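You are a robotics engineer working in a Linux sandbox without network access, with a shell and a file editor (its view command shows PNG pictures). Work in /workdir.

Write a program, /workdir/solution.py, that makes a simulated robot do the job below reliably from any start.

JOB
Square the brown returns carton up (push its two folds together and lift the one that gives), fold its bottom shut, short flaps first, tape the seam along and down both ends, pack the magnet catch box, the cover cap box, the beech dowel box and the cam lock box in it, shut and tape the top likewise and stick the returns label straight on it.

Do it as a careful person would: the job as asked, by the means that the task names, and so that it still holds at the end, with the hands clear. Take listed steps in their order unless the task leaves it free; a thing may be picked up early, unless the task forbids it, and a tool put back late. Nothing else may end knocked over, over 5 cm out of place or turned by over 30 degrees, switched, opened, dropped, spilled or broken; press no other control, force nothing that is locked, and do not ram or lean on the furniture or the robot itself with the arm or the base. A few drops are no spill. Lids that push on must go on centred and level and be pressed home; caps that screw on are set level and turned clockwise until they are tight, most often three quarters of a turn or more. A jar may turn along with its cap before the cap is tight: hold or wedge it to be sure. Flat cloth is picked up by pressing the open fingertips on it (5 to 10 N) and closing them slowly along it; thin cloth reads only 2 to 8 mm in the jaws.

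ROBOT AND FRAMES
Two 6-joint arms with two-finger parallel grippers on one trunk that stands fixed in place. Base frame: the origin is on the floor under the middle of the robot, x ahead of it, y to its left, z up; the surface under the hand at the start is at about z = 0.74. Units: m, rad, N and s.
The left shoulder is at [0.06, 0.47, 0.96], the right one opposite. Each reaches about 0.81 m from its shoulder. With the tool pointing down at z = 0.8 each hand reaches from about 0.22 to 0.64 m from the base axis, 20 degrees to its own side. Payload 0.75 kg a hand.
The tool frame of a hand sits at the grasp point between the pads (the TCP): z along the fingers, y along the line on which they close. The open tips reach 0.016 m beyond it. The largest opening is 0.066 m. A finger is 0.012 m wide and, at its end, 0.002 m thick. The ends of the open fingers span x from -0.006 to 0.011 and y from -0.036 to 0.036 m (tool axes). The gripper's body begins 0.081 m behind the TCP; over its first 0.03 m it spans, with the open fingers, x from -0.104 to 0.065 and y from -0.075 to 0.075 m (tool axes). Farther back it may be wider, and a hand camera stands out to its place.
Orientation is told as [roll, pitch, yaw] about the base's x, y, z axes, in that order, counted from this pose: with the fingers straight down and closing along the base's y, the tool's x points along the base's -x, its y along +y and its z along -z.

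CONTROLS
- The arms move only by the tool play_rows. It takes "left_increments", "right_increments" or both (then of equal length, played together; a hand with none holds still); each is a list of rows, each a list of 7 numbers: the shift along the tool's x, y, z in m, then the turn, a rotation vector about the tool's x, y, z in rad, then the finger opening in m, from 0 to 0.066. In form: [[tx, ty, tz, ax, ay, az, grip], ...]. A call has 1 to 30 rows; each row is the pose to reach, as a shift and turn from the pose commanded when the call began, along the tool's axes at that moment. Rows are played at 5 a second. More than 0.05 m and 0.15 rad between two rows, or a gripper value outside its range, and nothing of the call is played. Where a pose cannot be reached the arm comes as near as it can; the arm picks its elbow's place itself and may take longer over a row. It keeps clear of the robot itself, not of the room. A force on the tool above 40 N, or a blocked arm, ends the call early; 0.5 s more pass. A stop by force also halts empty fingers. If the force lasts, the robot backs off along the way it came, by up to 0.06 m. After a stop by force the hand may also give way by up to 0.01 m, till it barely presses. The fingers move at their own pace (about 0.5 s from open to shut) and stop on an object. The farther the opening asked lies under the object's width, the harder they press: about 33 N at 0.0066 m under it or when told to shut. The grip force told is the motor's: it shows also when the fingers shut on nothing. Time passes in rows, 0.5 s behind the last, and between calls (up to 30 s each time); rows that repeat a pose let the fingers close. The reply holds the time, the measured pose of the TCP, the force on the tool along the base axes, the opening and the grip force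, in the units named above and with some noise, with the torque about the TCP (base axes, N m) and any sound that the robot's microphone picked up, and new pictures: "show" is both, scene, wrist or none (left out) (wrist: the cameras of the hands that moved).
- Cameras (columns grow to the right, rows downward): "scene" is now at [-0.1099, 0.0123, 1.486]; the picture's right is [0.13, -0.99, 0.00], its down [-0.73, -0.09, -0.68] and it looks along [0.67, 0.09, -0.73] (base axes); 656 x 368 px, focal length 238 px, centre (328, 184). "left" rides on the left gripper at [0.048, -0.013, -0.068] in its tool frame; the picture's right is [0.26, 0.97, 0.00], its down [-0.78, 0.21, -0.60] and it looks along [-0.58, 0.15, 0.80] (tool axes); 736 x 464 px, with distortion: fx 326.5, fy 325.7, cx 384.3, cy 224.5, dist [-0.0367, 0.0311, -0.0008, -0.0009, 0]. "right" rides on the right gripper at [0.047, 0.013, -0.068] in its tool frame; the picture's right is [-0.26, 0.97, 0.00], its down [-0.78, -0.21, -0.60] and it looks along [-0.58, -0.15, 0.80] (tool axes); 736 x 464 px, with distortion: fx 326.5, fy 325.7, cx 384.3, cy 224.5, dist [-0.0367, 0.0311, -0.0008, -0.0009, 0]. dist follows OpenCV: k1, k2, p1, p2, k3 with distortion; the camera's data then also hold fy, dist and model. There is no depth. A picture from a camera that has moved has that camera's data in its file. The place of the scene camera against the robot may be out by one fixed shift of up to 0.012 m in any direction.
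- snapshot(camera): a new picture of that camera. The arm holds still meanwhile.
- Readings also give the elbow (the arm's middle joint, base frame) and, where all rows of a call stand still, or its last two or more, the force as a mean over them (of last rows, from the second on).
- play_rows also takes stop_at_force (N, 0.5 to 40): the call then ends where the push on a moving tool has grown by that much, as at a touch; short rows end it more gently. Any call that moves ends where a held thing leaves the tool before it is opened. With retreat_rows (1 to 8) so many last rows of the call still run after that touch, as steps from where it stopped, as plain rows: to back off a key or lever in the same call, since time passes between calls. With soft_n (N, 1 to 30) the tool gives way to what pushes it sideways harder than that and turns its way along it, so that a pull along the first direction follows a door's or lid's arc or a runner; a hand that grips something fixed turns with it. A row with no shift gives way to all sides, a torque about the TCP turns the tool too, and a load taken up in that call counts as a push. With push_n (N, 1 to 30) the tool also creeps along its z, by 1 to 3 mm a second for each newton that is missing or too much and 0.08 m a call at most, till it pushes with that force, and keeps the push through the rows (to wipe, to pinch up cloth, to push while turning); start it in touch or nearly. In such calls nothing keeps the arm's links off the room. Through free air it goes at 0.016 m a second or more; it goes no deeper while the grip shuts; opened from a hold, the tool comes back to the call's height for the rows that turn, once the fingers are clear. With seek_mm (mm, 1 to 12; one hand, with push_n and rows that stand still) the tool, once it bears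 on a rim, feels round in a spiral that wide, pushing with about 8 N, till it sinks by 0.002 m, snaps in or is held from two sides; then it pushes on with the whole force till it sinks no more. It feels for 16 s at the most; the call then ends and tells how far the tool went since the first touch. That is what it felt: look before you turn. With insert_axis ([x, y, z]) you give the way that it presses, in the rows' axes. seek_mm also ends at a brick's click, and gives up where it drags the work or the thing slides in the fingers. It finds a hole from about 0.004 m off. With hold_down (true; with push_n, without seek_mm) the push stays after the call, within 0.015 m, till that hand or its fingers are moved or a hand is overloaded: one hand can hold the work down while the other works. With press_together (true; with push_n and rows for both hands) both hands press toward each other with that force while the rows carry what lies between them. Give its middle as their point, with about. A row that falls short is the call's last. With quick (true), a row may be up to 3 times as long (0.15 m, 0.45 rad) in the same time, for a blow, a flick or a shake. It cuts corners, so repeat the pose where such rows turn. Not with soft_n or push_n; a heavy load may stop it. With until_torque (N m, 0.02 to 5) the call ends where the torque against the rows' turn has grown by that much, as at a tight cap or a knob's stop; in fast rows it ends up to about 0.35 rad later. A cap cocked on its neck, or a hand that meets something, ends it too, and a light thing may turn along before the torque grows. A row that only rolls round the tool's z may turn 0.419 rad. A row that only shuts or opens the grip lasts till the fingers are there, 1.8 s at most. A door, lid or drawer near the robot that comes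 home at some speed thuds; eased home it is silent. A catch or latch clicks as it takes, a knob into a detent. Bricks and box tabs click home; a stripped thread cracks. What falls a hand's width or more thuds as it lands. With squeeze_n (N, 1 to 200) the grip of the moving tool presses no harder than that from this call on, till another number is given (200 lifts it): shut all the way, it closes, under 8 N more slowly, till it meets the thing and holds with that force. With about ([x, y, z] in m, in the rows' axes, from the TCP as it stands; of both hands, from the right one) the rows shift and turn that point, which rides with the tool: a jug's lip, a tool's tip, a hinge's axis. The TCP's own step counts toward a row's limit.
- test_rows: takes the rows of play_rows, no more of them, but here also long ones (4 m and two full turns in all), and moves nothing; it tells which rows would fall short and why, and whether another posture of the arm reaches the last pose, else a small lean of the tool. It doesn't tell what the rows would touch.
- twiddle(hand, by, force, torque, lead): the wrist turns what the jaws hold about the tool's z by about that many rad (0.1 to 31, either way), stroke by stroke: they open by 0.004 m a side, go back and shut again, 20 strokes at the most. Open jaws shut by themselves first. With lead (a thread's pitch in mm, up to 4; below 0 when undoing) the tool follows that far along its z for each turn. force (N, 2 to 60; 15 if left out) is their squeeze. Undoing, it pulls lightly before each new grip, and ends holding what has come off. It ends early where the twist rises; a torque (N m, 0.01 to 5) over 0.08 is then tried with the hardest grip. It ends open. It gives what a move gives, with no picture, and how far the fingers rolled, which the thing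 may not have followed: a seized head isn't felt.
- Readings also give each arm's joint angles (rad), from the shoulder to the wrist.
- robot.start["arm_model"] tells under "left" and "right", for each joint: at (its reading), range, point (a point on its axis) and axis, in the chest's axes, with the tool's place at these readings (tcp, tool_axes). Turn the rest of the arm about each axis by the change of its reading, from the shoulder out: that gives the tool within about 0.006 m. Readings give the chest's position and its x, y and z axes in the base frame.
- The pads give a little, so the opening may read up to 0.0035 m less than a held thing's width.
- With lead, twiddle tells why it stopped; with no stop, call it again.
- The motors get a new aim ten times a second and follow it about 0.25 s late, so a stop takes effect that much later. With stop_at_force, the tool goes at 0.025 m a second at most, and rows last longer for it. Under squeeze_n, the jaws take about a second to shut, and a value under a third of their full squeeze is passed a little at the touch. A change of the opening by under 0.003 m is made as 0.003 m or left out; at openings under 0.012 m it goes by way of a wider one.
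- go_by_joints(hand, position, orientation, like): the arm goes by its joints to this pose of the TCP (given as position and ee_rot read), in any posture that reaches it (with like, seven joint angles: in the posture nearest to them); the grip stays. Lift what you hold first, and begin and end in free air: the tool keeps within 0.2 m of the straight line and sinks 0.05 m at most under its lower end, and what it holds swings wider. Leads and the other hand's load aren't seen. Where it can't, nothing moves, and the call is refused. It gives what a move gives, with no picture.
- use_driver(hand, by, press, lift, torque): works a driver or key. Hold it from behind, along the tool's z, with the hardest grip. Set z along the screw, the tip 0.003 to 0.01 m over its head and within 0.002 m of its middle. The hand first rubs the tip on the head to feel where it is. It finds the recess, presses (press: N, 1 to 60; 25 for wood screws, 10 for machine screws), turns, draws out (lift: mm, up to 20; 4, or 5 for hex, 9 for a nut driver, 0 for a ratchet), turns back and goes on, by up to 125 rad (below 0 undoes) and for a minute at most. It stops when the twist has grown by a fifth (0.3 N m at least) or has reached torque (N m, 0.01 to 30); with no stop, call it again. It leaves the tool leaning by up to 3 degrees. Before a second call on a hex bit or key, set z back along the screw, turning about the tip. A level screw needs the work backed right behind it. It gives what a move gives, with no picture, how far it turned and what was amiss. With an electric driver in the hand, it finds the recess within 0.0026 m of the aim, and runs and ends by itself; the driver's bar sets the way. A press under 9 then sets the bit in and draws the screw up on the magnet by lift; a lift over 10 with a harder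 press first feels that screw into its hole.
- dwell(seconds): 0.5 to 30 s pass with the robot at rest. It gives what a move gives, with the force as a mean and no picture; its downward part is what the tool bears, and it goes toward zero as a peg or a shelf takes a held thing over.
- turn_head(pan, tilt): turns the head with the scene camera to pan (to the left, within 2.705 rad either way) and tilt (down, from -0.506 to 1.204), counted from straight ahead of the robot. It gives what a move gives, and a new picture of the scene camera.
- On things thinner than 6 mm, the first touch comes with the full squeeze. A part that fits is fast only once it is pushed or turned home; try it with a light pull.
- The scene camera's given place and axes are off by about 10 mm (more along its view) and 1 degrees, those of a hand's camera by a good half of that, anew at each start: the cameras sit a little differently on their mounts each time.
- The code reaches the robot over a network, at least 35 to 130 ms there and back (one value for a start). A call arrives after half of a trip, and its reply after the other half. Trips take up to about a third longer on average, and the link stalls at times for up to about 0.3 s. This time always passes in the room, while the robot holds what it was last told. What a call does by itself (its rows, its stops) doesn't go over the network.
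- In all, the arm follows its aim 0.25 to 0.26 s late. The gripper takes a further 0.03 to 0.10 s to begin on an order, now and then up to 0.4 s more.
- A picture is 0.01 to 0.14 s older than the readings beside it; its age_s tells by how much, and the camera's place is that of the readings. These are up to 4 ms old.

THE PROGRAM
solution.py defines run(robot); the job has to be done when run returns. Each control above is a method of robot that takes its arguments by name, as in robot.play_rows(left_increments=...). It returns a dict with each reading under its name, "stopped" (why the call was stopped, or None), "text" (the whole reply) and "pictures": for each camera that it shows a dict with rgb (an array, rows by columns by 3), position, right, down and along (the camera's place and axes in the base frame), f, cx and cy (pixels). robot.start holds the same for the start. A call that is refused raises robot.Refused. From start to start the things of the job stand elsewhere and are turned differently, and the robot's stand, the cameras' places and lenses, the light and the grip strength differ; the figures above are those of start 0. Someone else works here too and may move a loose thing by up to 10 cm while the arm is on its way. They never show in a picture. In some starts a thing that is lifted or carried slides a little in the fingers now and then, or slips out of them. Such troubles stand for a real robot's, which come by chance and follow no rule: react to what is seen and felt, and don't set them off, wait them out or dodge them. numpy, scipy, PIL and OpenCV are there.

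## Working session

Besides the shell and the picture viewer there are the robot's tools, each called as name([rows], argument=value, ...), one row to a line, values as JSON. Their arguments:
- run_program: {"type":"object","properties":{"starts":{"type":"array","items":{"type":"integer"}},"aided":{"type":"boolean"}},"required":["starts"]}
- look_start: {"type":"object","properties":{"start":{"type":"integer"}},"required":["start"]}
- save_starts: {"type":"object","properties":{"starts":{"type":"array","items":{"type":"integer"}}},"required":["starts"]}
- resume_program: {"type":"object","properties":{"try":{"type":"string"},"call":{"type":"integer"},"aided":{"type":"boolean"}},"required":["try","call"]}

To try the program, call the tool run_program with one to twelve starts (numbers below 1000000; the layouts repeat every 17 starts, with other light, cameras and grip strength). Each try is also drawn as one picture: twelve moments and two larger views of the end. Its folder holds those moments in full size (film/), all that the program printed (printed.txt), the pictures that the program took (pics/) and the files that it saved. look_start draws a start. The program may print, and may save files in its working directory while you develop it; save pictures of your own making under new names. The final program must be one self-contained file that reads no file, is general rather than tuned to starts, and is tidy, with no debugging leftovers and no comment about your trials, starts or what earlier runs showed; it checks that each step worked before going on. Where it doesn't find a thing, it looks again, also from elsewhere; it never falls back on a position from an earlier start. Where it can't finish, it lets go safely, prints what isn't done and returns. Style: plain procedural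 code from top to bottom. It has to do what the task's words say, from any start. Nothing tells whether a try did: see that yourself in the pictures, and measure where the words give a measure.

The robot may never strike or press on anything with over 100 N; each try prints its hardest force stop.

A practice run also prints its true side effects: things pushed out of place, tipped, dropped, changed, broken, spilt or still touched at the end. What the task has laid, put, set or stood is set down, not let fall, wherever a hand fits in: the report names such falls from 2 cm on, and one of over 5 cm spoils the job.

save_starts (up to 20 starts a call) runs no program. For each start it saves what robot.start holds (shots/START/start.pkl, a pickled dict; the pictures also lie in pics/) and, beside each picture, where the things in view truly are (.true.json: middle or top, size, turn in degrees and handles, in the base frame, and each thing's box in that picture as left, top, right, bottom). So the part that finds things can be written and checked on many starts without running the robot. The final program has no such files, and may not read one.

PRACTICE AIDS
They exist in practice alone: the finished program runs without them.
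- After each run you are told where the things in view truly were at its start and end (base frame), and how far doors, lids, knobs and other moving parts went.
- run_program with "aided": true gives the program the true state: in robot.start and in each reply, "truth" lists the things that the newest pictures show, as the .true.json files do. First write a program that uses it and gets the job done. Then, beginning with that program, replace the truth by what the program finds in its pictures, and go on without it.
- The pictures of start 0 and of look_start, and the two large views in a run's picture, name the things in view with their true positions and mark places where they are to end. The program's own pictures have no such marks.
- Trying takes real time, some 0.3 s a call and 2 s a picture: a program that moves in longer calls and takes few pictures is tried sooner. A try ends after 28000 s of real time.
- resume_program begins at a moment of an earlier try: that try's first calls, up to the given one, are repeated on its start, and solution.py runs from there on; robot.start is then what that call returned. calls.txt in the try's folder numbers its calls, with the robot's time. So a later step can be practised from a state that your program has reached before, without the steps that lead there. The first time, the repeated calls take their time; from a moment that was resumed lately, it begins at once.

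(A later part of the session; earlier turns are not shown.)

```bash
cd /workdir && cat src/b_see.py src/c_room.py
```

```text
# ---------------------------------------------------------------- pictures

def camera_pose(picture):
    left, _, right = np.linalg.svd(np.column_stack([picture["right"], picture["down"], picture["along"]]))
    return pose(picture["position"], left @ right)


def view_of(picture, camera):
    lens = np.array([[picture["f"], 0, picture["cx"]], [0, picture.get("fy", picture["f"]), picture["cy"]], [0, 0, 1.0]])
    return SimpleNamespace(rgb=np.asarray(picture["rgb"], np.float32), camera=camera, lens=lens,
                           distortion=np.array(picture.get("dist", np.zeros(5)), float))


def eye_in_tool(arm, error=None):
    return arm.mount @ nudge((arm.error if error is None else error)[9:])


def look(arm=None):
    """A new picture of the arm's hand camera, or of the scene camera."""
    name = arm.name if arm else "scene"
    picture = JOB.robot.snapshot(camera=name)["pictures"][name]
    if arm is None:
        view = view_of(picture, camera_pose(picture) @ JOB.head_error)
    else:
        read = postures_as_read(arm, camera_pose(picture) @ inverse(arm.mount))
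        view = view_of(picture, tool_at(arm, read) @ eye_in_tool(arm))
        view.q = read
    keep(view, name)  #D
    return view


def postures_as_read(arm, T):
    """The readings at which the motors tell pose T."""
    return posture_near(arm, pose(arm.error[6:9]) @ T, arm.q - arm.error[:6]) + arm.error[:6]


def project(view, points, camera=None):
    seen = put(inverse(view.camera if camera is None else camera), points)
    x, y = (seen[..., k] / np.maximum(seen[..., 2], 0.01) for k in (0, 1))
    k1, k2, p1, p2 = view.distortion[:4]
    r = np.minimum(x * x + y * y, 4.0)
    bulge = 1 + k1 * r + k2 * r * r
    flat = np.stack([x * bulge + 2 * p1 * x * y + p2 * (r + 2 * x * x), y * bulge + p1 * (r + 2 * y * y) + 2 * p2 * x * y], -1)
    return flat * np.diag(view.lens)[:2] + view.lens[:2, 2]


def sample(image, pixels):
    """The image's values at the pixels, not a number outside it."""
    return map_coordinates(image, [pixels[..., 1], pixels[..., 0]], order=1, cval=np.nan)


def from_above(view, image, centre, half, height, step):
    """The image as seen from above on a level plane: rows run along x and columns along y. Also gives the places."""
    along = [centre[k] + np.arange(-half[k], half[k] + step / 2, step) for k in (0, 1)]
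    places = np.stack([*np.meshgrid(*along, indexing="ij"), np.full((len(along[0]), len(along[1])), height)], -1)
    return sample(image, project(view, places)).astype(np.float32), places


def aiming(arm, eye, target, heading):
    """The tool's pose at which its camera looks from the eye at the target, with the picture's top toward a heading."""
    along = unit(np.subtract(target, eye))
    right = unit(np.cross(along, spin(Z, heading)[:3, 0]))
    return pose(eye, np.column_stack([right, np.cross(along, right), along])) @ inverse(eye_in_tool(arm))


def warmth(view):
    """Red less blue: high on card, negative on the blue table, near zero on the grey robot."""
    smooth = cv2.GaussianBlur(view.rgb, (0, 0), 0.7)
    return smooth[..., 0] - smooth[..., 2]


def hue(view):
    """The same as a ratio, which shade does not change: about 1 on card and 0 on the table."""
    smooth = cv2.GaussianBlur(view.rgb, (0, 0), 0.7)
    ratio = np.log((smooth[..., 0] + 12) / (smooth[..., 2] + 12))
    blue = ratio[(ratio < -0.12) & (smooth[..., 2] > 50)]
    return (ratio - (np.median(blue) if blue.size > 500 else -0.35)) / 0.95


def whiteness(view):
    return cv2.GaussianBlur(view.rgb, (0, 0), 0.7).min(axis=-1)


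def outline(segments, spacing):
    """Points along the segments, and a point a little farther on for each."""
    points, ahead = [], []
    for start, end in np.asarray(segments, float):
        run = np.linspace(start, end, max(2, int(np.linalg.norm(end - start) / spacing)))
        points.append(run)
        ahead.append(run + 0.001 * unit(end - start))
    return np.concatenate(points), np.concatenate(ahead)


def normals_at(pixels, pixels_ahead):
    """Outward normals of an outline that runs anticlockwise as the camera sees it."""
    tangent = pixels_ahead - pixels
    tangent /= np.linalg.norm(tangent, axis=1, keepdims=True) + 1e-9
    return np.column_stack([-tangent[:, 1], tangent[:, 0]])


# ---------------------------------------------------------------- the flat carton, and calibration on it

# The flat carton's frame lies under the middle of its lower long wall, with x along the folds and y to the left.
FLAT_MIDDLE = vec(0.0, -0.075, 0.012)
FLAT_EDGES = [((-0.1265, -0.050, 0.014), (-0.1265, -0.250, 0.014)), ((0.1265, -0.250, 0.014), (0.1265, -0.050, 0.014)),
              ((-0.1253, 0.100, 0.0077), (-0.1253, -0.040, 0.0126)), ((0.1253, -0.040, 0.0126), (0.1253, 0.100, 0.0077)),
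              ((0.120, 0.1025, 0.0076), (0.055, 0.1025, 0.0076)), ((-0.055, 0.1025, 0.0076), (-0.120, 0.1025, 0.0076)),
              ((-0.120, -0.2524, 0.013), (-0.055, -0.2524, 0.013)), ((0.055, -0.2524, 0.013), (0.120, -0.2524, 0.013))]


def spot_flat_carton(view):
    """The flat carton's pose to a few millimetres, or None."""
    step = 0.004
    tone, places = from_above(view, hue(view), (0.44, -0.08), (0.34, 0.46), TABLE + 0.01, step)
    vote = np.nan_to_num((tone > 0.7) * 1.0 - (tone < 0.25)).astype(np.float32)
    grid = np.stack(np.meshgrid(*[np.arange(-60, 61) * step] * 2, indexing="ij"), -1)
    best = (0.0, None)
    for yaw in range(-60, 61, 2):
        beyond = np.max(np.abs(grid @ spin(Z, yaw)[:2, :2]) - (0.126, 0.178), axis=-1)
        inner, rim = (beyond < 0) & (beyond > -0.03), (beyond > 0) & (beyond < 0.012)
        kernel = 0.3 * (beyond < 0) / np.sum(beyond < 0) + 0.3 * inner / inner.sum() - 0.4 * rim / rim.sum()
        score = cv2.filter2D(vote, -1, kernel.astype(np.float32), borderType=cv2.BORDER_CONSTANT)
        if score.max() > best[0]:
            x, y, _ = places[np.unravel_index(score.argmax(), score.shape)]
            best = (score.max(), on_table(x, y, yaw) @ shift(y=-FLAT_MIDDLE[1]))
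    log("flat score", round(float(best[0]), 2))  #D
    return best[1] if best[0] > 0.6 else None


def card_edges(view, pixels, normals, reach, gap):
    """For each pixel the nearest way along its normal to where lit card ends and, within the gap, the table begins."""
    ways = np.arange(-reach - 3, reach + gap, 0.5)
    rays = pixels[:, None] + normals[:, None] * ways[:, None]
    warm, tone = sample(view.warmth, rays), sample(view.hue, rays)
    inside, count = 6, len(ways) - 6 - int(2 * gap)
    level = 0.45 * warm[:, :count]
    here, beyond = warm[:, inside:inside + count], warm[:, inside + 1:inside + 1 + count]
    table = np.lib.stride_tricks.sliding_window_view(tone < 0.25, int(2 * gap), axis=1).any(-1)[:, inside:inside + count]
    crossing = (here > level) & (beyond <= level) & (tone[:, :count] > 0.7) & (level > 12) & table
    with np.errstate(divide="ignore", invalid="ignore"):
        found = np.where(crossing, ways[inside:inside + count] + 0.5 * (here - level) / (here - beyond), np.inf)
    return found[np.arange(len(found)), np.abs(found).argmin(axis=1)]


def sight_flat_carton(view, flat, reach):
    """Fits the flat carton's outline. Gives the camera's pose in the carton's frame and its weights, or None."""
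    view.warmth, view.hue = warmth(view), hue(view)
    points, ahead = outline(FLAT_EDGES, 0.005)
    camera = inverse(flat) @ view.camera
    gap = max(4.0, 0.012 * view.lens[0, 0] / np.linalg.norm(camera[:3, 3] - FLAT_MIDDLE))
    for search in (reach, reach, reach / 2, reach / 4, 5, 3, 3):
        pixels = project(view, points, camera)
        normals = normals_at(pixels, project(view, ahead, camera))
        ways = card_edges(view, pixels, normals, search, gap)
        good = np.isfinite(ways)
        if good.sum() < 50:
            return None

        def misfit(twist):
            moved = project(view, points[good], camera @ nudge(twist)) - pixels[good]
            return np.sum(moved * normals[good], axis=1) - ways[good]

        change, weights = solve(misfit, np.repeat((0.03, 0.15), 3), search / 7)
        left_over = np.median(np.abs(misfit(change)))
        camera = camera @ nudge(change)
    log("   sight", good.sum(), left_over.round(2))  #D
    if left_over > 0.5:
        return None
    spread = np.linalg.inv(weights) * 0.6 ** 2 + np.diag(np.repeat((0.0004, 0.0008), 3) ** 2)
    return camera, np.linalg.cholesky(np.linalg.inv(spread)).T


# Ahead, to the arm's own side, above the table, and the heading of the picture's top.
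CALIBRATION_EYES = [(-0.10, 0.16, 0.30, 150), (0.04, 0.22, 0.27, 90), (0.10, 0.10, 0.30, 30), (-0.02, 0.04, 0.36, -20),
                    (-0.14, 0.00, 0.27, -100), (-0.08, 0.14, 0.36, -150), (-0.16, 0.02, 0.28, 170),
                    (0.00, 0.10, 0.28, 110), (-0.06, 0.26, 0.26, -60), (-0.12, 0.20, 0.33, 40)]
ERROR_SIZES = np.r_[np.radians([0.6, 0.3, 0.3, 1.5, 2.0, 1.5]), [0.003] * 3, [0.006] * 3, np.radians([0.5] * 3)]


def fit_errors(sights, head_sight, head, flat):
    """Sets both arms' errors and the scene camera's from the sights. Gives the carton's pose and each sight's misfit."""
    def unpack(x):
        return {"left": x[:15], "right": x[15:30]}, nudge(x[30:36]), flat @ shift(x[36], x[37]) @ nudge((0, 0, 0, 0, 0, x[38]))

    def misfits(x):
        errors, head_error, carton = unpack(x)
        cameras = [tool_at(arm, q, errors[arm.name]) @ eye_in_tool(arm, errors[arm.name]) for arm, q, _ in sights]
        seen = [sight for _, _, sight in sights] + [head_sight]
        return np.array([weights @ twist_of(inverse(carton @ found) @ camera)
                         for camera, (found, weights) in zip(cameras + [head @ head_error], seen)])

    sizes = np.r_[ERROR_SIZES, ERROR_SIZES, [0.01] * 3, [0.015] * 3, 0.1, 0.1, 0.5]
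    x = solve(lambda x: misfits(x).ravel(), sizes, 15.0, rounds=3)[0]
    errors, JOB.head_error, carton = unpack(x)
    for arm in ARMS:
        arm.error = errors[arm.name]
        arm.pose, arm.goal = tool_at(arm, arm.q), tool_at(arm, arm.aim)
    return carton, np.linalg.norm(misfits(x), axis=1)[:-1]


def find_flat_carton():
    """Looks with the scene camera. Gives the view, the carton's pose and the sight of it."""
    for _ in range(3):
        view = look()
        flat = spot_flat_carton(view)
        sight = None if flat is None else sight_flat_carton(view, flat, 8)
        if sight:
            return view, flat, sight
        JOB.robot.dwell(seconds=1.0)
    raise Trouble("the flat carton is not to be seen")


def calibrate():
    """Finds the arms' and cameras' errors from views of the flat carton, and with them the carton's pose."""
    for _ in range(3):
        JOB.head_error = np.eye(4)
        before, flat, head_sight = find_flat_carton()
        middle, sights = put(flat, FLAT_MIDDLE), []
        for arm in ARMS:
            for ahead, aside, up, heading in CALIBRATION_EYES:
                eye = middle + vec(ahead, aside * arm.side, up)
                for _ in range(4):
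                    room, posture = best_posture(arm, [aiming(arm, eye, middle, heading * arm.side)])
                    if room > 0.15:
                        swing(arm, tool_at(arm, posture), posture)
                        view = look(arm)
                        sight = sight_flat_carton(view, flat, 44)
                        sights += [(arm, view.q, sight)] if sight else []
                        break
                    eye[:2] += 0.05 * unit(arm.shoulder[:2] - eye[:2])
            park(arm)
        after = sight_flat_carton(look(), flat, 8)
        if not after or np.linalg.norm(put(inverse(after[0]), FLAT_MIDDLE) - put(inverse(head_sight[0]), FLAT_MIDDLE)) > 0.006:
            continue
        carton, misfit = fit_errors(sights, head_sight, before.camera, flat)
        log("misfit", misfit.round(1))  #D
        sights = [sight for sight, size in zip(sights, misfit) if size < 8]
        if all(sum(sight[0] is arm for sight in sights) >= 5 for arm in ARMS):
            JOB.flat = fit_errors(sights, head_sight, before.camera, flat)[0] if len(sights) < len(misfit) else carton
            return
    raise Trouble("the cameras could not be calibrated on the flat carton")


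def measure_table(view):
    """Notes how far ahead the table begins to show, and where the white instruction card stands on it."""
    def first_row(image, middle, share):
        rows, places = from_above(view, image.astype(np.float32), (middle, 0.0), (0.15, 0.35), TABLE, 0.005)
        return places[np.argmax(np.nan_to_num(rows).mean(axis=1) > share), 0, 0]

    light = whiteness(view)
    JOB.edge = first_row(hue(view) < 0.2, 0.35, 0.2)
    card = np.clip(first_row(light > 0.6 * np.percentile(light, 99), 0.8, 0.22) - 0.04, 0.67, 0.77)
    log("   edge", JOB.edge, "card", card)  #D
    JOB.blocks["card"] = [block(np.eye(4), (card, -0.35, 0.0), (1.1, 0.35, 1.05))]


def begin(robot):
    JOB.robot, JOB.head_error = robot, np.eye(4)
    take(robot.start)
    for arm in ARMS:
        rest_where_it_is(arm)
        arm.mount = inverse(arm.pose) @ camera_pose(robot.start["pictures"][arm.name])
    take(robot.turn_head(pan=0.0, tilt=0.95))
    park(LEFT, RIGHT)
    measure_table(look())


# ---------------------------------------------------------------- room to move

def block(frame, low, high):
    """A box between two corners given in a frame."""
    low, high = np.asarray(low, float), np.asarray(high, float)
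    return inverse(frame @ pose((low + high) / 2)), np.abs(high - low) / 2


def corners(low, high, count=2):
    return np.stack(np.meshgrid(*np.linspace(low, high, count).T, indexing="ij"), -1).reshape(-1, 3)


def distance(points, blocks):
    """From the nearest of the points to the blocks, up to a tenth of a metre; negative inside."""
    low, high, nearest = points.min(axis=0), points.max(axis=0), 0.1
    for frame, half in blocks:
        if np.max(np.abs(put(frame, (low + high) / 2)) - np.abs(frame[:3, :3]) @ (high - low) / 2 - half) < nearest:
            beyond = np.abs(frame[:3, :3] @ points.T + frame[:3, 3:]) - half[:, None]
            nearest = min(nearest, np.min(np.sqrt(np.sum(np.maximum(beyond, 0) ** 2, axis=0)) + np.minimum(beyond.max(axis=0), 0)))
    return nearest


# The rail, the motor, the wrist and the two cameras, in the tool's frame.
HAND_PARTS = [((-0.022, -0.075, -0.105), (0.022, 0.075, -0.081)), ((-0.03, -0.03, -0.14), (0.03, 0.03, -0.105)),
              ((-0.03, -0.03, -0.23), (0.03, 0.03, -0.14)), ((-0.104, -0.025, -0.145), (-0.03, 0.025, -0.105)),
              ((0.03, -0.03, -0.095), (0.065, 0.03, -0.07))]
HAND_POINTS = np.concatenate([corners(low, high, 3) for low, high in HAND_PARTS])
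BONE_PARTS, BONE_GIRTH = np.repeat(np.linspace(0, 1, 7), 6)[:, None], np.tile(0.035 * np.r_[np.eye(3), -np.eye(3)], (7, 1))
PLATFORM = block(np.eye(4), (-1.0, -2.0, 0.0), (0.195, 2.0, 0.81))
FURNITURE = [PLATFORM, block(np.eye(4), (0.0, -2.0, 0.0), (2.0, 2.0, TABLE)), block(np.eye(4), (-1.0, -0.2, 0.0), (-0.04, 0.2, 2.0))]


def finger_points(opening):
    return np.concatenate([corners((-wide, -opening / 2 - thick, z), (wide, opening / 2 + thick, z))[::2]
                           for z, wide, thick in ((TIP, 0.006, 0.002), (-0.02, 0.017, 0.018), (-0.055, 0.027, 0.033))])


def arm_points(arm, q):
    """Points round the hand's body and the forearm, without the fingers."""
    joints, _, T = chain(arm, q + arm.error[:6])
    return np.concatenate([put(T, HAND_POINTS), joints[2] + BONE_PARTS * (joints[3] - joints[2]) + BONE_GIRTH])


def hand_blocks(T):
    return [block(T, low, high) for low, high in HAND_PARTS]


def things(*besides):
    return [each for name, blocks in JOB.blocks.items() if name not in besides for each in blocks]


def obstacles(*besides):
    return FURNITURE + things(*besides)


def room_for(points, poses):
    """How well points of the carton keep clear of other things at all the poses, as a merit."""
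    return distance(np.concatenate([put(T, points) for T in poses]), [PLATFORM] + things("carton")) / 0.015


def merit(arm, poses, blocks, to_beat=-1.0):
    """How well the arm can pass through the poses, from 1 (with ease) to under 0 (not at all), and its first posture."""
    choices, best = [postures(arm, T) for T in poses], (-math.inf, [None])
    for way in range(2 * all(choices)):
        path = np.array([each[way] for each in choices])
        if np.abs(np.diff(path, axis=0)).max(initial=0) < 1.2:
            ease = min(1.0, (leeway(path) - 0.03) / 0.3, (np.abs(path[:, 4] + arm.error[4]).min() - 0.08) / 0.25)
            best = max(best, (ease, path), key=lambda each: each[0])
    score, path = best
    if score > to_beat:
        points = np.concatenate([arm_points(arm, q) for q in path])
        score = min(score, (distance(points, blocks) - 0.003) / 0.025)
        if score > to_beat and distance(points, [PLATFORM]) < 0.06:
            as_read = np.concatenate([put(chain(arm, q)[2], HAND_POINTS) for q in path])
            score = min(score, (distance(as_read, [PLATFORM]) - 0.02) / 0.02)
    return score, path[0]


def best_plan(arm, plans, blocks, enough=0.85):
    """The merit, the plan (a list of poses) and the first posture of the best of the plans. Early ones are preferred."""
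    best = (-math.inf, None, None)
    for plan in plans:
        to_beat = best[0] + 0.1 * (best[0] > 0)
        score, posture = merit(arm, plan, blocks, max(to_beat, 0))
        if score > to_beat:
            best = (score, plan, posture)
        if best[0] > enough:
            break
    return best


def choose(arm, plans, blocks, what):
    score, plan, posture = best_plan(arm, plans, blocks)
    log("   choose", arm.name, what, round(score, 2), [p is plan for p in plans].index(True) if plan else None)  #D
    if score <= 0:
        raise Trouble(f"the {arm.name} arm finds no way to {what}")
    return plan, posture


def raised(T, height):
    return shift(z=height) @ T


def arm_blocks(arm):
    """Blocks round an arm's hand, its forearm and what it holds."""
    joints, axes, T = chain(arm, arm.q + arm.error[:6])
    along = unit(joints[3] - joints[2])
    forearm = pose(joints[2], np.column_stack([np.cross(axes[2], along), axes[2], along]))
    blocks = hand_blocks(T) + [block(forearm, (-0.035, -0.035, 0), (0.035, 0.035, FOREARM))]
    return blocks + ([block(T, arm.held.min(axis=0), arm.held.max(axis=0))] if len(arm.held) else [])


def clearance(arm, q, blocks):
    reaching = put(tool_at(arm, q), np.r_[finger_points(max(arm.grip, arm.width)), arm.held])
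    return distance(np.r_[arm_points(arm, q), reaching], blocks)


def ways_out(arm, q):
    """A posture, and postures that have the tool higher or farther back."""
    T = tool_at(arm, q)
    inward = unit((arm.shoulder - T[:3, 3]) * (1, 1, 0))
    found = [posture_near(arm, pose(up * Z + back * inward) @ T @ shift(z=-behind), q)
             for up, back, behind in ((0.06, 0, 0), (0, 0, 0.07), (0.13, 0.02, 0), (0.07, 0, 0.07), (0.2, 0.06, 0))]
    found += [q + np.r_[change, 0, 0, 0] for change in ((0, -0.25, 0), (0, -0.5, 0), (0, -0.8, 0), (0, -0.55, 0.25),
                                                        (0.25, -0.45, 0), (-0.25, -0.45, 0), (0, -0.3, -0.4))]
    return [q] + [each for each in found if each is not None and leeway(each) > 0.03]


def route(arm, goal):
    """The shortest list of postures that leads to the goal clear of everything."""
    blocks, start, known = obstacles() + arm_blocks(RIGHT if arm is LEFT else LEFT), arm.q, {}
    ends = [(clearance(arm, q, blocks), q) for q in (start, goal)]

    def spare(first, last):
        if (id(first), id(last)) not in known:
            known[id(first), id(last)] = min(
                clearance(arm, q, blocks) - min(0.03, *(room + 0.04 * np.abs(q - end).max() for room, end in ends))
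                for q in joint_path([first, last], 0.1))
        return known[id(first), id(last)]

    outs, ins = ways_out(arm, start), ways_out(arm, goal)
    ways = [[start, first, last, goal] for first in outs for last in ins]
    best = (-math.inf, None)
    for way in sorted(ways, key=lambda way: np.linalg.norm(np.diff(way, axis=0) * (2, 2, 1.5, 1, 1, 0.5), axis=1).sum()):
        least = min(spare(*way[:2]), spare(*way[2:]))
        if least > best[0]:
            best = max(best, (min(least, spare(*way[1:3])), way), key=lambda each: each[0])
        if best[0] > -0.003:
            break
    stops = [q for before, q in zip(best[1], best[1][1:]) if q is not before]
    if len(stops) > 1 or best[0] < -0.003: log("    route", len(stops), round(best[0], 3), np.round([e[0] for e in ends], 3))  #D
    if best[0] < -0.018:
        raise Trouble(f"the {arm.name} arm finds no free way")
    return stops


def swing(arm, T, posture=None):
    """Goes to a pose through free air."""
    q = best_posture(arm, [T])[1] if posture is None else posture
    if q is None or leeway(q) < 0:
        raise Trouble(f"the {arm.name} arm cannot reach {T[:3, 3].round(3)}")
    follow(arm, route(arm, q))


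def parked(arm):
    return fingers((0.27, 0.42 * arm.side, 1.06), -20 * arm.side, 20)


def park(*arms):
    """Takes the arms out of the scene camera's view."""
    for arm in arms:
        if np.linalg.norm(twist_of(inverse(parked(arm)) @ arm.goal)) > 0.02:
            swing(arm, parked(arm))
            go_by_joints(arm, arm.aim)


def best_place(preferred, tests):
    """The merit and the place on the table near a preferred one at which the worst of the tests comes out best."""
    moves = [(x, y, turn) for x in np.arange(-4, 5) * 0.015 for y in np.arange(-7, 8) * 0.02 for turn in range(-21, 22, 7)]
    costs = np.linalg.norm(np.multiply(moves, (5.0, 3.0, 0.018)), axis=1)
    best, tests = (-0.5, -math.inf, None), list(tests)
    for cost, (x, y, turn) in sorted(zip(costs, moves)):
        place, score = shift(x, y) @ preferred @ spin(Z, turn), 0.5
        if score - cost <= best[0]:
            break
        for test in tests:
            score = min(score, test(place))
            if score <= max(0, best[0] + cost):
                tests.insert(0, tests.pop(tests.index(test)))
                break
        else:
            best = (score - cost, score, place)
    return best[1:]
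```

```bash
cd /workdir && cat src/d_find.py src/j_job.py
```

```text
# ---------------------------------------------------------------- fitting outlines

def drops(image, pixels, normals, reach, least):
    """For each pixel the way along its normal to the best drop of the image within reach, near ones preferred."""
    step = max(0.5, reach / 24)
    ways = np.arange(-reach - 3 * step, reach + 3.5 * step, step)
    profile = sample(image, pixels[:, None] + normals[:, None] * ways[:, None])
    drop = np.nan_to_num(profile[:, :-4] - profile[:, 4:])
    before, here, after, ways = drop[:, :-2], drop[:, 1:-1], drop[:, 2:], ways[3:-3]
    worth = np.where((here >= before) & (here > after) & (here > least), here / (1 + (1.5 * ways / reach) ** 2), 0)
    best = np.arange(len(pixels)), worth.argmax(axis=1)
    peak = 0.5 * (after - before)[best] / np.maximum((2 * here - before - after)[best], 1e-6)
    return np.where(worth[best] > 0, ways[best[1]] + step * peak, np.nan)


def fit_outline(view, image, outline_at, sizes, reaches, least, sides_at=None):
    """Fits the unknowns of an outline to where the image drops. Gives them and the share of the outline that fits.

    sides_at may tell for each point on which side the outside lies, or with 0 that it does not show.
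    """
    x, share = np.zeros(len(sizes)), 0.0
    for reach in reaches:
        points, ahead = outline_at(x)
        sides = sides_at(x) if sides_at else np.ones(len(points))
        pixels = project(view, points)
        normals = normals_at(pixels, project(view, ahead)) * sides[:, None]
        shown = np.flatnonzero((sides != 0) & np.isfinite(sample(image, pixels)))
        ways = drops(image, pixels[shown], normals[shown], reach, least)
        good, ways = shown[np.isfinite(ways)], ways[np.isfinite(ways)]
        if len(good) < 12:
            return x, 0.0

        def misfit(unknowns):
            return np.sum((project(view, outline_at(unknowns)[0][good]) - pixels[good]) * normals[good], axis=1) - ways

        x = solve(misfit, sizes, reach / 5, guess=x)[0]
        share = np.sum(np.abs(misfit(x)) < 0.4 * reach) / len(shown)
    return x, share


def first_hit(origin, rays, blocks):
    """How far along each ray the first of the blocks lies, in lengths of the ray."""
    nearest = np.full(len(rays), np.inf)
    for frame, half in blocks:
        start, along = put(frame, origin), rays @ frame[:3, :3].T + 1e-12
        ends = (np.stack([-half, half])[:, None] - start) / along
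        enter, leave = ends.min(axis=0).max(axis=1), ends.max(axis=0).min(axis=1)
        nearest = np.where((enter < leave) & (leave > 0), np.minimum(nearest, enter), nearest)
    return nearest


def block_edges(blocks, spacing):
    """Points along the edges of the blocks, and a point a little farther on for each."""
    found = [np.array(outline([(corner, corner + 2 * half * axis) for axis in np.eye(3) if half @ axis > spacing
                               for corner in corners(-half, half) if corner @ axis < 0], spacing)) for _, half in blocks]
    return lambda moved: np.concatenate([put(inverse(frame), each) for (frame, _), each in zip(moved, found)], axis=1)


def silhouette_sides(view, points, ahead, blocks, hiding):
    """For points on the edges of blocks, on which side the camera sees past all of them, or 0."""
    eye = view.camera[:3, 3]
    aside = np.cross(ahead - points, points - eye)
    aside *= 0.0004 / np.linalg.norm(aside, axis=1, keepdims=True)
    left, right = (np.isinf(first_hit(eye, points + way * aside - eye, blocks)) for way in (1, -1))
    return (1.0 * right - left) * (first_hit(eye, points - eye, hiding) > 1)


def robot_blocks():
    """What of the robot may hide things from the scene camera."""
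    return [PLATFORM] + [each for arm in ARMS for each in arm_blocks(arm) + [
        block(arm.pose, (-0.02, -arm.width / 2 - 0.02, -0.08), (0.02, arm.width / 2 + 0.02, TIP))]]


def rectangle(low, high, z=0.0):
    ring = [(low[0], low[1], z), (high[0], low[1], z), (high[0], high[1], z), (low[0], high[1], z)]
    return list(zip(ring, ring[1:] + ring[:1]))


def cylinder(middle, radius, half):
    return np.array([middle + put(spin(Z, turn), (radius, 0, z)) for turn in range(0, 360, 15) for z in (-half, half)])


def rounded_box(low, high, radius):
    ball = [radius * unit(way) for way in corners((-1, -1, -1), (1, 1, 1), 4)]
    return np.concatenate([corner + ball for corner in corners(np.add(low, radius), np.subtract(high, radius))])


def silhouette(view, frame, body):
    """The outline, as the camera sees it, of a convex body whose corners are given in a frame."""
    ring = body[cv2.convexHull(project(view, put(frame, body)).astype(np.float32), clockwise=True, returnPoints=False)[:, 0]]
    return [pair for pair in zip(ring, np.roll(ring, -1, axis=0)) if np.linalg.norm(pair[1] - pair[0]) > 0.001]


def fit_rigid(view, image, frame, segments, sizes, reach, least):
    """Fits the pose of a frame that carries an outline, looking so far for it. Gives the pose and the share that fits."""
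    points, ahead = outline(segments, 0.003)
    first = reach * view.lens[0, 0] / np.linalg.norm(put(frame, points.mean(axis=0)) - view.camera[:3, 3])
    x, share = fit_outline(view, image, lambda x: put(frame @ nudge(x), np.array([points, ahead])), np.array(sizes),
                           np.geomspace(max(first, 3), 3, 5), least)
    return frame @ nudge(x), share


def spot(view, parts, centre, half, height, step, yaws, count=1):
    """The scores and poses of the best matches of a level pattern. Each part is an image and a test for its area."""
    tops = [from_above(view, image.astype(np.float32), centre, (half, half), height, step) for image, _ in parts]
    grid, places = np.stack(np.meshgrid(*[np.arange(-60, 61) * step] * 2, indexing="ij"), -1), tops[0][1]
    scores = []
    for yaw in yaws:
        areas = [inside(*np.moveaxis(grid @ spin(Z, yaw)[:2, :2], -1, 0)).astype(np.float32) for _, inside in parts]
        scores.append(np.prod([np.maximum(cv2.filter2D(np.nan_to_num(top), -1, area / area.sum(), borderType=cv2.BORDER_CONSTANT), 0)
                               for (top, _), area in zip(tops, areas)], axis=0))
    scores, found = np.array(scores), []
    for _ in range(count):
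        turn, *place = np.unravel_index(scores.argmax(), scores.shape)
        found.append((scores.max() ** (1 / len(parts)), pose(places[tuple(place)]) @ spin(Z, yaws[turn])))
        scores[:, np.linalg.norm(places - places[tuple(place)], axis=-1) < 0.042] = 0
    return found


def within(half, outer=None):
    """The test for a rectangle about the origin, or for the band between it and a margin outside it."""
    def test(u, v):
        beyond = np.maximum(np.abs(u) - half[0], np.abs(v) - half[1])
        return beyond < 0 if outer is None else (beyond > 0) & (beyond < outer)
    return test


def look_at(arm, target, distance_off, attempt=0):
    """Looks down at a target between the open fingers, from another side at each attempt. Gives the view, or None."""
    bearing = math.degrees(math.atan2(*(target - arm.shoulder)[1::-1]))
    slants = [(8, 0), (24, 55), (24, -55), (34, 0), (16, 110), (16, -110), (20, 0)]
    views = [[aiming(arm, target - distance_off * (spin(Z, bearing + side) @ spin(Y, 90 - slant))[:3, 0], target, bearing + turn)]
             for slant, side in np.roll(slants, -attempt, axis=0) for turn in (180 + 0.6 * side, 0.6 * side)]
    score, plan, posture = best_plan(arm, views, obstacles(), 0.4)
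    if score <= 0:
        return None
    arm.grip = OPEN
    swing(arm, plan[0], posture)
    return look(arm)


def find(arm, what, spot_in, sight_in, middle, last=None):
    """Finds a thing exactly with a hand camera: where the scene camera suggests, where it last was, or anywhere."""
    for attempt in range(3):
        places = [put(rough, middle) for rough in spot_in(look(), (0.42, 0.0), 0.75) + [last] if rough is not None]
        for place in places + [vec(0.45, aside * arm.side, TABLE) for aside in (0.25, 0.55)] * (attempt > 0):
            view = look_at(arm, place, 0.3 + 0.04 * attempt, attempt)
            for rough in spot_in(view, place[:2], 0.25) if view else []:
                thing = sight_in(view, rough)
                if thing is not None:
                    return thing
        park(*ARMS)
    raise Trouble(f"the {what} is not to be seen")


def close_in(arm, thing, hold, sight, stops):
    """Takes the hand to its hold on a thing by way of stops, at each of which it finds the thing anew.

    The hold and the stops are given in the thing's frame. Gives the thing's pose.
    """
    for stop in stops:
        move(arm, thing @ stop, speed=0.08)
        thing = sight(look(arm), thing)
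        if thing is None:
            raise Lost("a thing is no longer where it was seen")
    move(arm, thing @ stops[-1], thing @ hold, speed=0.05)
    settle(arm)
    return thing


def empty_hand(arm):
    arm.point, arm.load, arm.held = np.zeros(3), (0.0, np.zeros(3)), np.zeros((0, 3))


def either(found, otherwise):
    return otherwise if found is None else found


# ---------------------------------------------------------------- places for the work

TURNING, SEALING, PACKING = on_table(0.385, -0.06, 100), on_table(0.38, -0.05, 135), on_table(0.365, -0.01, 133)


def footing(roll):
    """The test that the carton stands clear of other things, and well back from the table's edge."""
    points = carton_points(roll)
    return lambda stand: min(room_for(points, [stand]), (stand[0, 3] - JOB.edge - 0.065) / 0.025)


def turning_test(first_roll, last_roll):
    return lambda stand: plan_turn(stand, first_roll, stand, last_roll)[0]


def sliding_test(roll, other=None):
    """The test that the carton can be slid to another stand, or else swivelled a little."""
    return lambda stand: plan_slide(stand, either(other, stand @ spin(Z, 12)), roll)[0]


def sealing_tests(roll):
    plans = [plan_end_hold, plan_side_hold, plan_taping, plan_short_folds,
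             lambda top: plan_long_folds(top, -30 * (roll == UPRIGHT))]
    return [footing(roll)] + [lambda stand, plan=plan: plan(rim(stand, roll))[0] for plan in plans]


def packing_tests():
    return ([footing(UPRIGHT), lambda stand: plan_spreading(rim(stand, UPRIGHT))[0]]
            + [lambda stand, slot=slot: plan_packing(stand, slot)[0] for slot in SLOTS]
            + [lambda stand, name=name: plan_picking(name, stand)[0] for name in BOX_INKS if name not in JOB.packed]
            + [lambda stand, side=side: plan_closing_up(stand, side)[0] for side in (1, -1)])


def place_for(preferred, tests, what):
    score, place = best_place(preferred, tests)
    log("   PLACE", what, "%.2f" % score, "" if place is None else "(%.3f %.3f %.0f)" % (*place[:2, 3], yaw_of(place)))  #D
    if place is None:
        raise Trouble(f"there is no room to {what}")
    return place


def make_ready(preferred, tests, what):
    """Slides the carton, in one or two goes, to where it passes the tests, unless it does so where it stands."""
    for _ in range(3):
        score = min(test(JOB.stand) for test in tests)
        log("   ready", what, "%.2f" % score)  #D
        if score > 0.15:
            return
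        goal = place_for(preferred, tests, what)
        if score > 0 and min(test(goal) for test in tests) < score + 0.1:
            return
        if plan_slide(JOB.stand, goal, JOB.roll)[0] < 0.1:
            legs = [lambda stand: plan_slide(JOB.stand, stand, JOB.roll)[0], sliding_test(JOB.roll, goal)]
            slide_carton(place_for(blend(JOB.stand, goal, 0.5), [footing(JOB.roll)] + legs, "slide the carton"))
        slide_carton(goal)


# ---------------------------------------------------------------- the job

def look_round():
    """Finds all the things, so as to keep clear of them."""
    find_board()
    survey_boxes(list(BOX_INKS), JOB.board[:3, 3])
    park(LEFT)
    find_label()
    find_gun()
    park(RIGHT)


def make_room():
    """Draws the board with the boxes aside for a while, if it stands where the carton has to be packed."""
    JOB.skew, JOB.flaps = 0.0, np.zeros((2, 4))
    if JOB.board_home is None and best_place(PACKING, packing_tests())[0] < 0.2:
        view = find_board()
        survey_boxes(list(BOX_INKS), JOB.board[:3, 3])

        def worth(move_by):
            moved = put(pose(move_by) @ JOB.board, corners((-0.1, -0.1, -BOARD[2]), (0.1, 0.1, -BOARD[2]), 20)[::20])
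            new = moved[np.abs(put(inverse(JOB.board), moved)[:, :2]).max(axis=1) > 0.115]
            return min(np.mean(sample(hue(view), project(view, new)) < 0.2), 0.85) + min(plan_board_drag(move_by)[0], 0.2)

        home = JOB.board
        drag_board(max((0.07 * spin(Z, heading)[:3, 0] for heading in (70, 90, 50, 110)), key=worth))
        JOB.board_home = home
        survey_boxes(list(BOX_INKS), JOB.board[:3, 3])
        park(LEFT)


def put_board_back():
    for _ in range(3 * (JOB.board_home is not None)):
        find_board()
        if apart(JOB.board, JOB.board_home) < 0.025:
            return
        drag_board((JOB.board_home - JOB.board)[:3, 3])


def lying_flat():
    """The flat carton's pose, with room for the fingers at its folds; None if it does not lie flat."""
    flat = see_flat()
    if flat is not None and plan_breaking(flat)[0] < 0.15:
        tests = [lambda goal: room_for(FLAT_POINTS, [goal]) + 0.5, lambda goal: plan_breaking(goal)[0],
                 lambda goal: plan_dragging(flat, goal)[0]]
        drag_flat(flat, place_for(flat, tests, "get at the carton's folds"))
        return see_flat()
    return flat


def square_up():
    flat = lying_flat()
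    if flat is not None:
        JOB.skew, JOB.flaps = 0.0, np.zeros((2, 4))
        JOB.blocks.pop("carton", None)
        tests = [footing(LYING), lambda stand: plan_opening(flat, stand @ spin(Z, -90))[0], turning_test(LYING, UPSIDE_DOWN)]
        goal = place_for(blend(flat @ spin(Z, 90), TURNING, 0.7), tests, "open the carton") @ spin(Z, -90)
        note_carton(flat @ spin(Z, 90), LYING)
        del JOB.blocks["carton"]
        open_past_square(break_open(flat), goal, SQUARING)
        park(LEFT, RIGHT)
    see_carton(others=[(LYING, skew) for skew in (-20, -40, -60)])
    if abs(JOB.skew) > 8:
        raise Trouble("the carton does not stay square")


def turn_over(roll, *later_tests):
    """Gives the carton a quarter turn, to a place that suits what comes later."""
    first = JOB.roll
    if first != roll % 360:
        make_ready(TURNING, [footing(first), turning_test(first, roll)], "turn the carton")
        tests = [footing(roll), lambda goal: plan_turn(JOB.stand, first, goal, roll)[0], *later_tests]
        turn_carton(place_for(TURNING, tests, "turn the carton"), roll)


def turn_upside_down():
    turn_over(UPSIDE_DOWN, sliding_test(UPSIDE_DOWN))


def fold_shut():
    """The long flaps do not go down unless the short ones have stayed level."""
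    tests, points = sealing_tests(JOB.roll), carton_points(JOB.roll)
    if JOB.packed and JOB.board_home is not None:
        tests.append(lambda stand: distance(put(stand, points), board_blocks(JOB.board_home)) / 0.015 + 0.5)
    make_ready(SEALING, tests, "shut the carton")
    if upper_flaps()[LONG].max() < 20:
        fold_short_flaps()
    fold_long_flaps()
    if upper_flaps()[LONG].min() < 30:
        raise Trouble("the long flaps do not fold down")


def turn_on_side():
    turn_over(270, turning_test(270, 360), sliding_test(UPRIGHT))


def turn_upright():
    turn_over(360, sliding_test(UPRIGHT))


def open_top():
    make_ready(PACKING, packing_tests(), "pack the carton")
    spread_long_flaps()
    if upper_flaps()[LONG].max() > -15:
        raise Trouble("the long flaps do not stay spread")


def pack_boxes():
    survey_boxes([name for name in BOX_INKS if name not in JOB.packed], JOB.board[:3, 3])
    for name, slot in zip(BOX_INKS, SLOTS):
        if name not in JOB.packed:
            pack_box(name, slot)


def stick_label():
    find_label()
    take_label()
    lay_label()


STEPS = [(calibrate, "finding the carton"), (look_round, "finding the other things"),
         (make_room, "making room"), (square_up, "squaring the carton up"),
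         (turn_upside_down, "turning it upside down"), (fold_shut, "folding the bottom shut"),
         (tape_seam, "taping the bottom"), (turn_on_side, "turning it on its side"), (turn_upright, "turning it upright"),
         (open_top, "opening the top"), (pack_boxes, "packing the boxes"), (close_up_boxes, "pushing the boxes together"),
         (fold_shut, "folding the top shut"), (tape_seam, "taping the top"), (stick_label, "sticking the label on"),
         (press_label, "pressing the label down"), (put_board_back, "putting the board back")]


def back_off():
    """Draws the hands back from whatever they touch, and parks them."""
    for arm in ARMS:
        rest_where_it_is(arm)
    for arm in ARMS:
        for away in (raised(arm.goal @ shift(z=-0.02), 0.01), raised(arm.goal @ shift(z=-0.04), 0.05)):
            try:
                move(arm, away, speed=0.05)
            except Trouble:
                break
    park(LEFT, RIGHT)


def persist(step):
    for tries_left in (2, 1, 0):
        try:
            return step()
        except Trouble as why:
            log("   TROUBLE", why)  #D
            if not tries_left or any(len(arm.held) for arm in ARMS):
                raise
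            back_off()
            if "carton" in JOB.blocks:
                see_carton()
```

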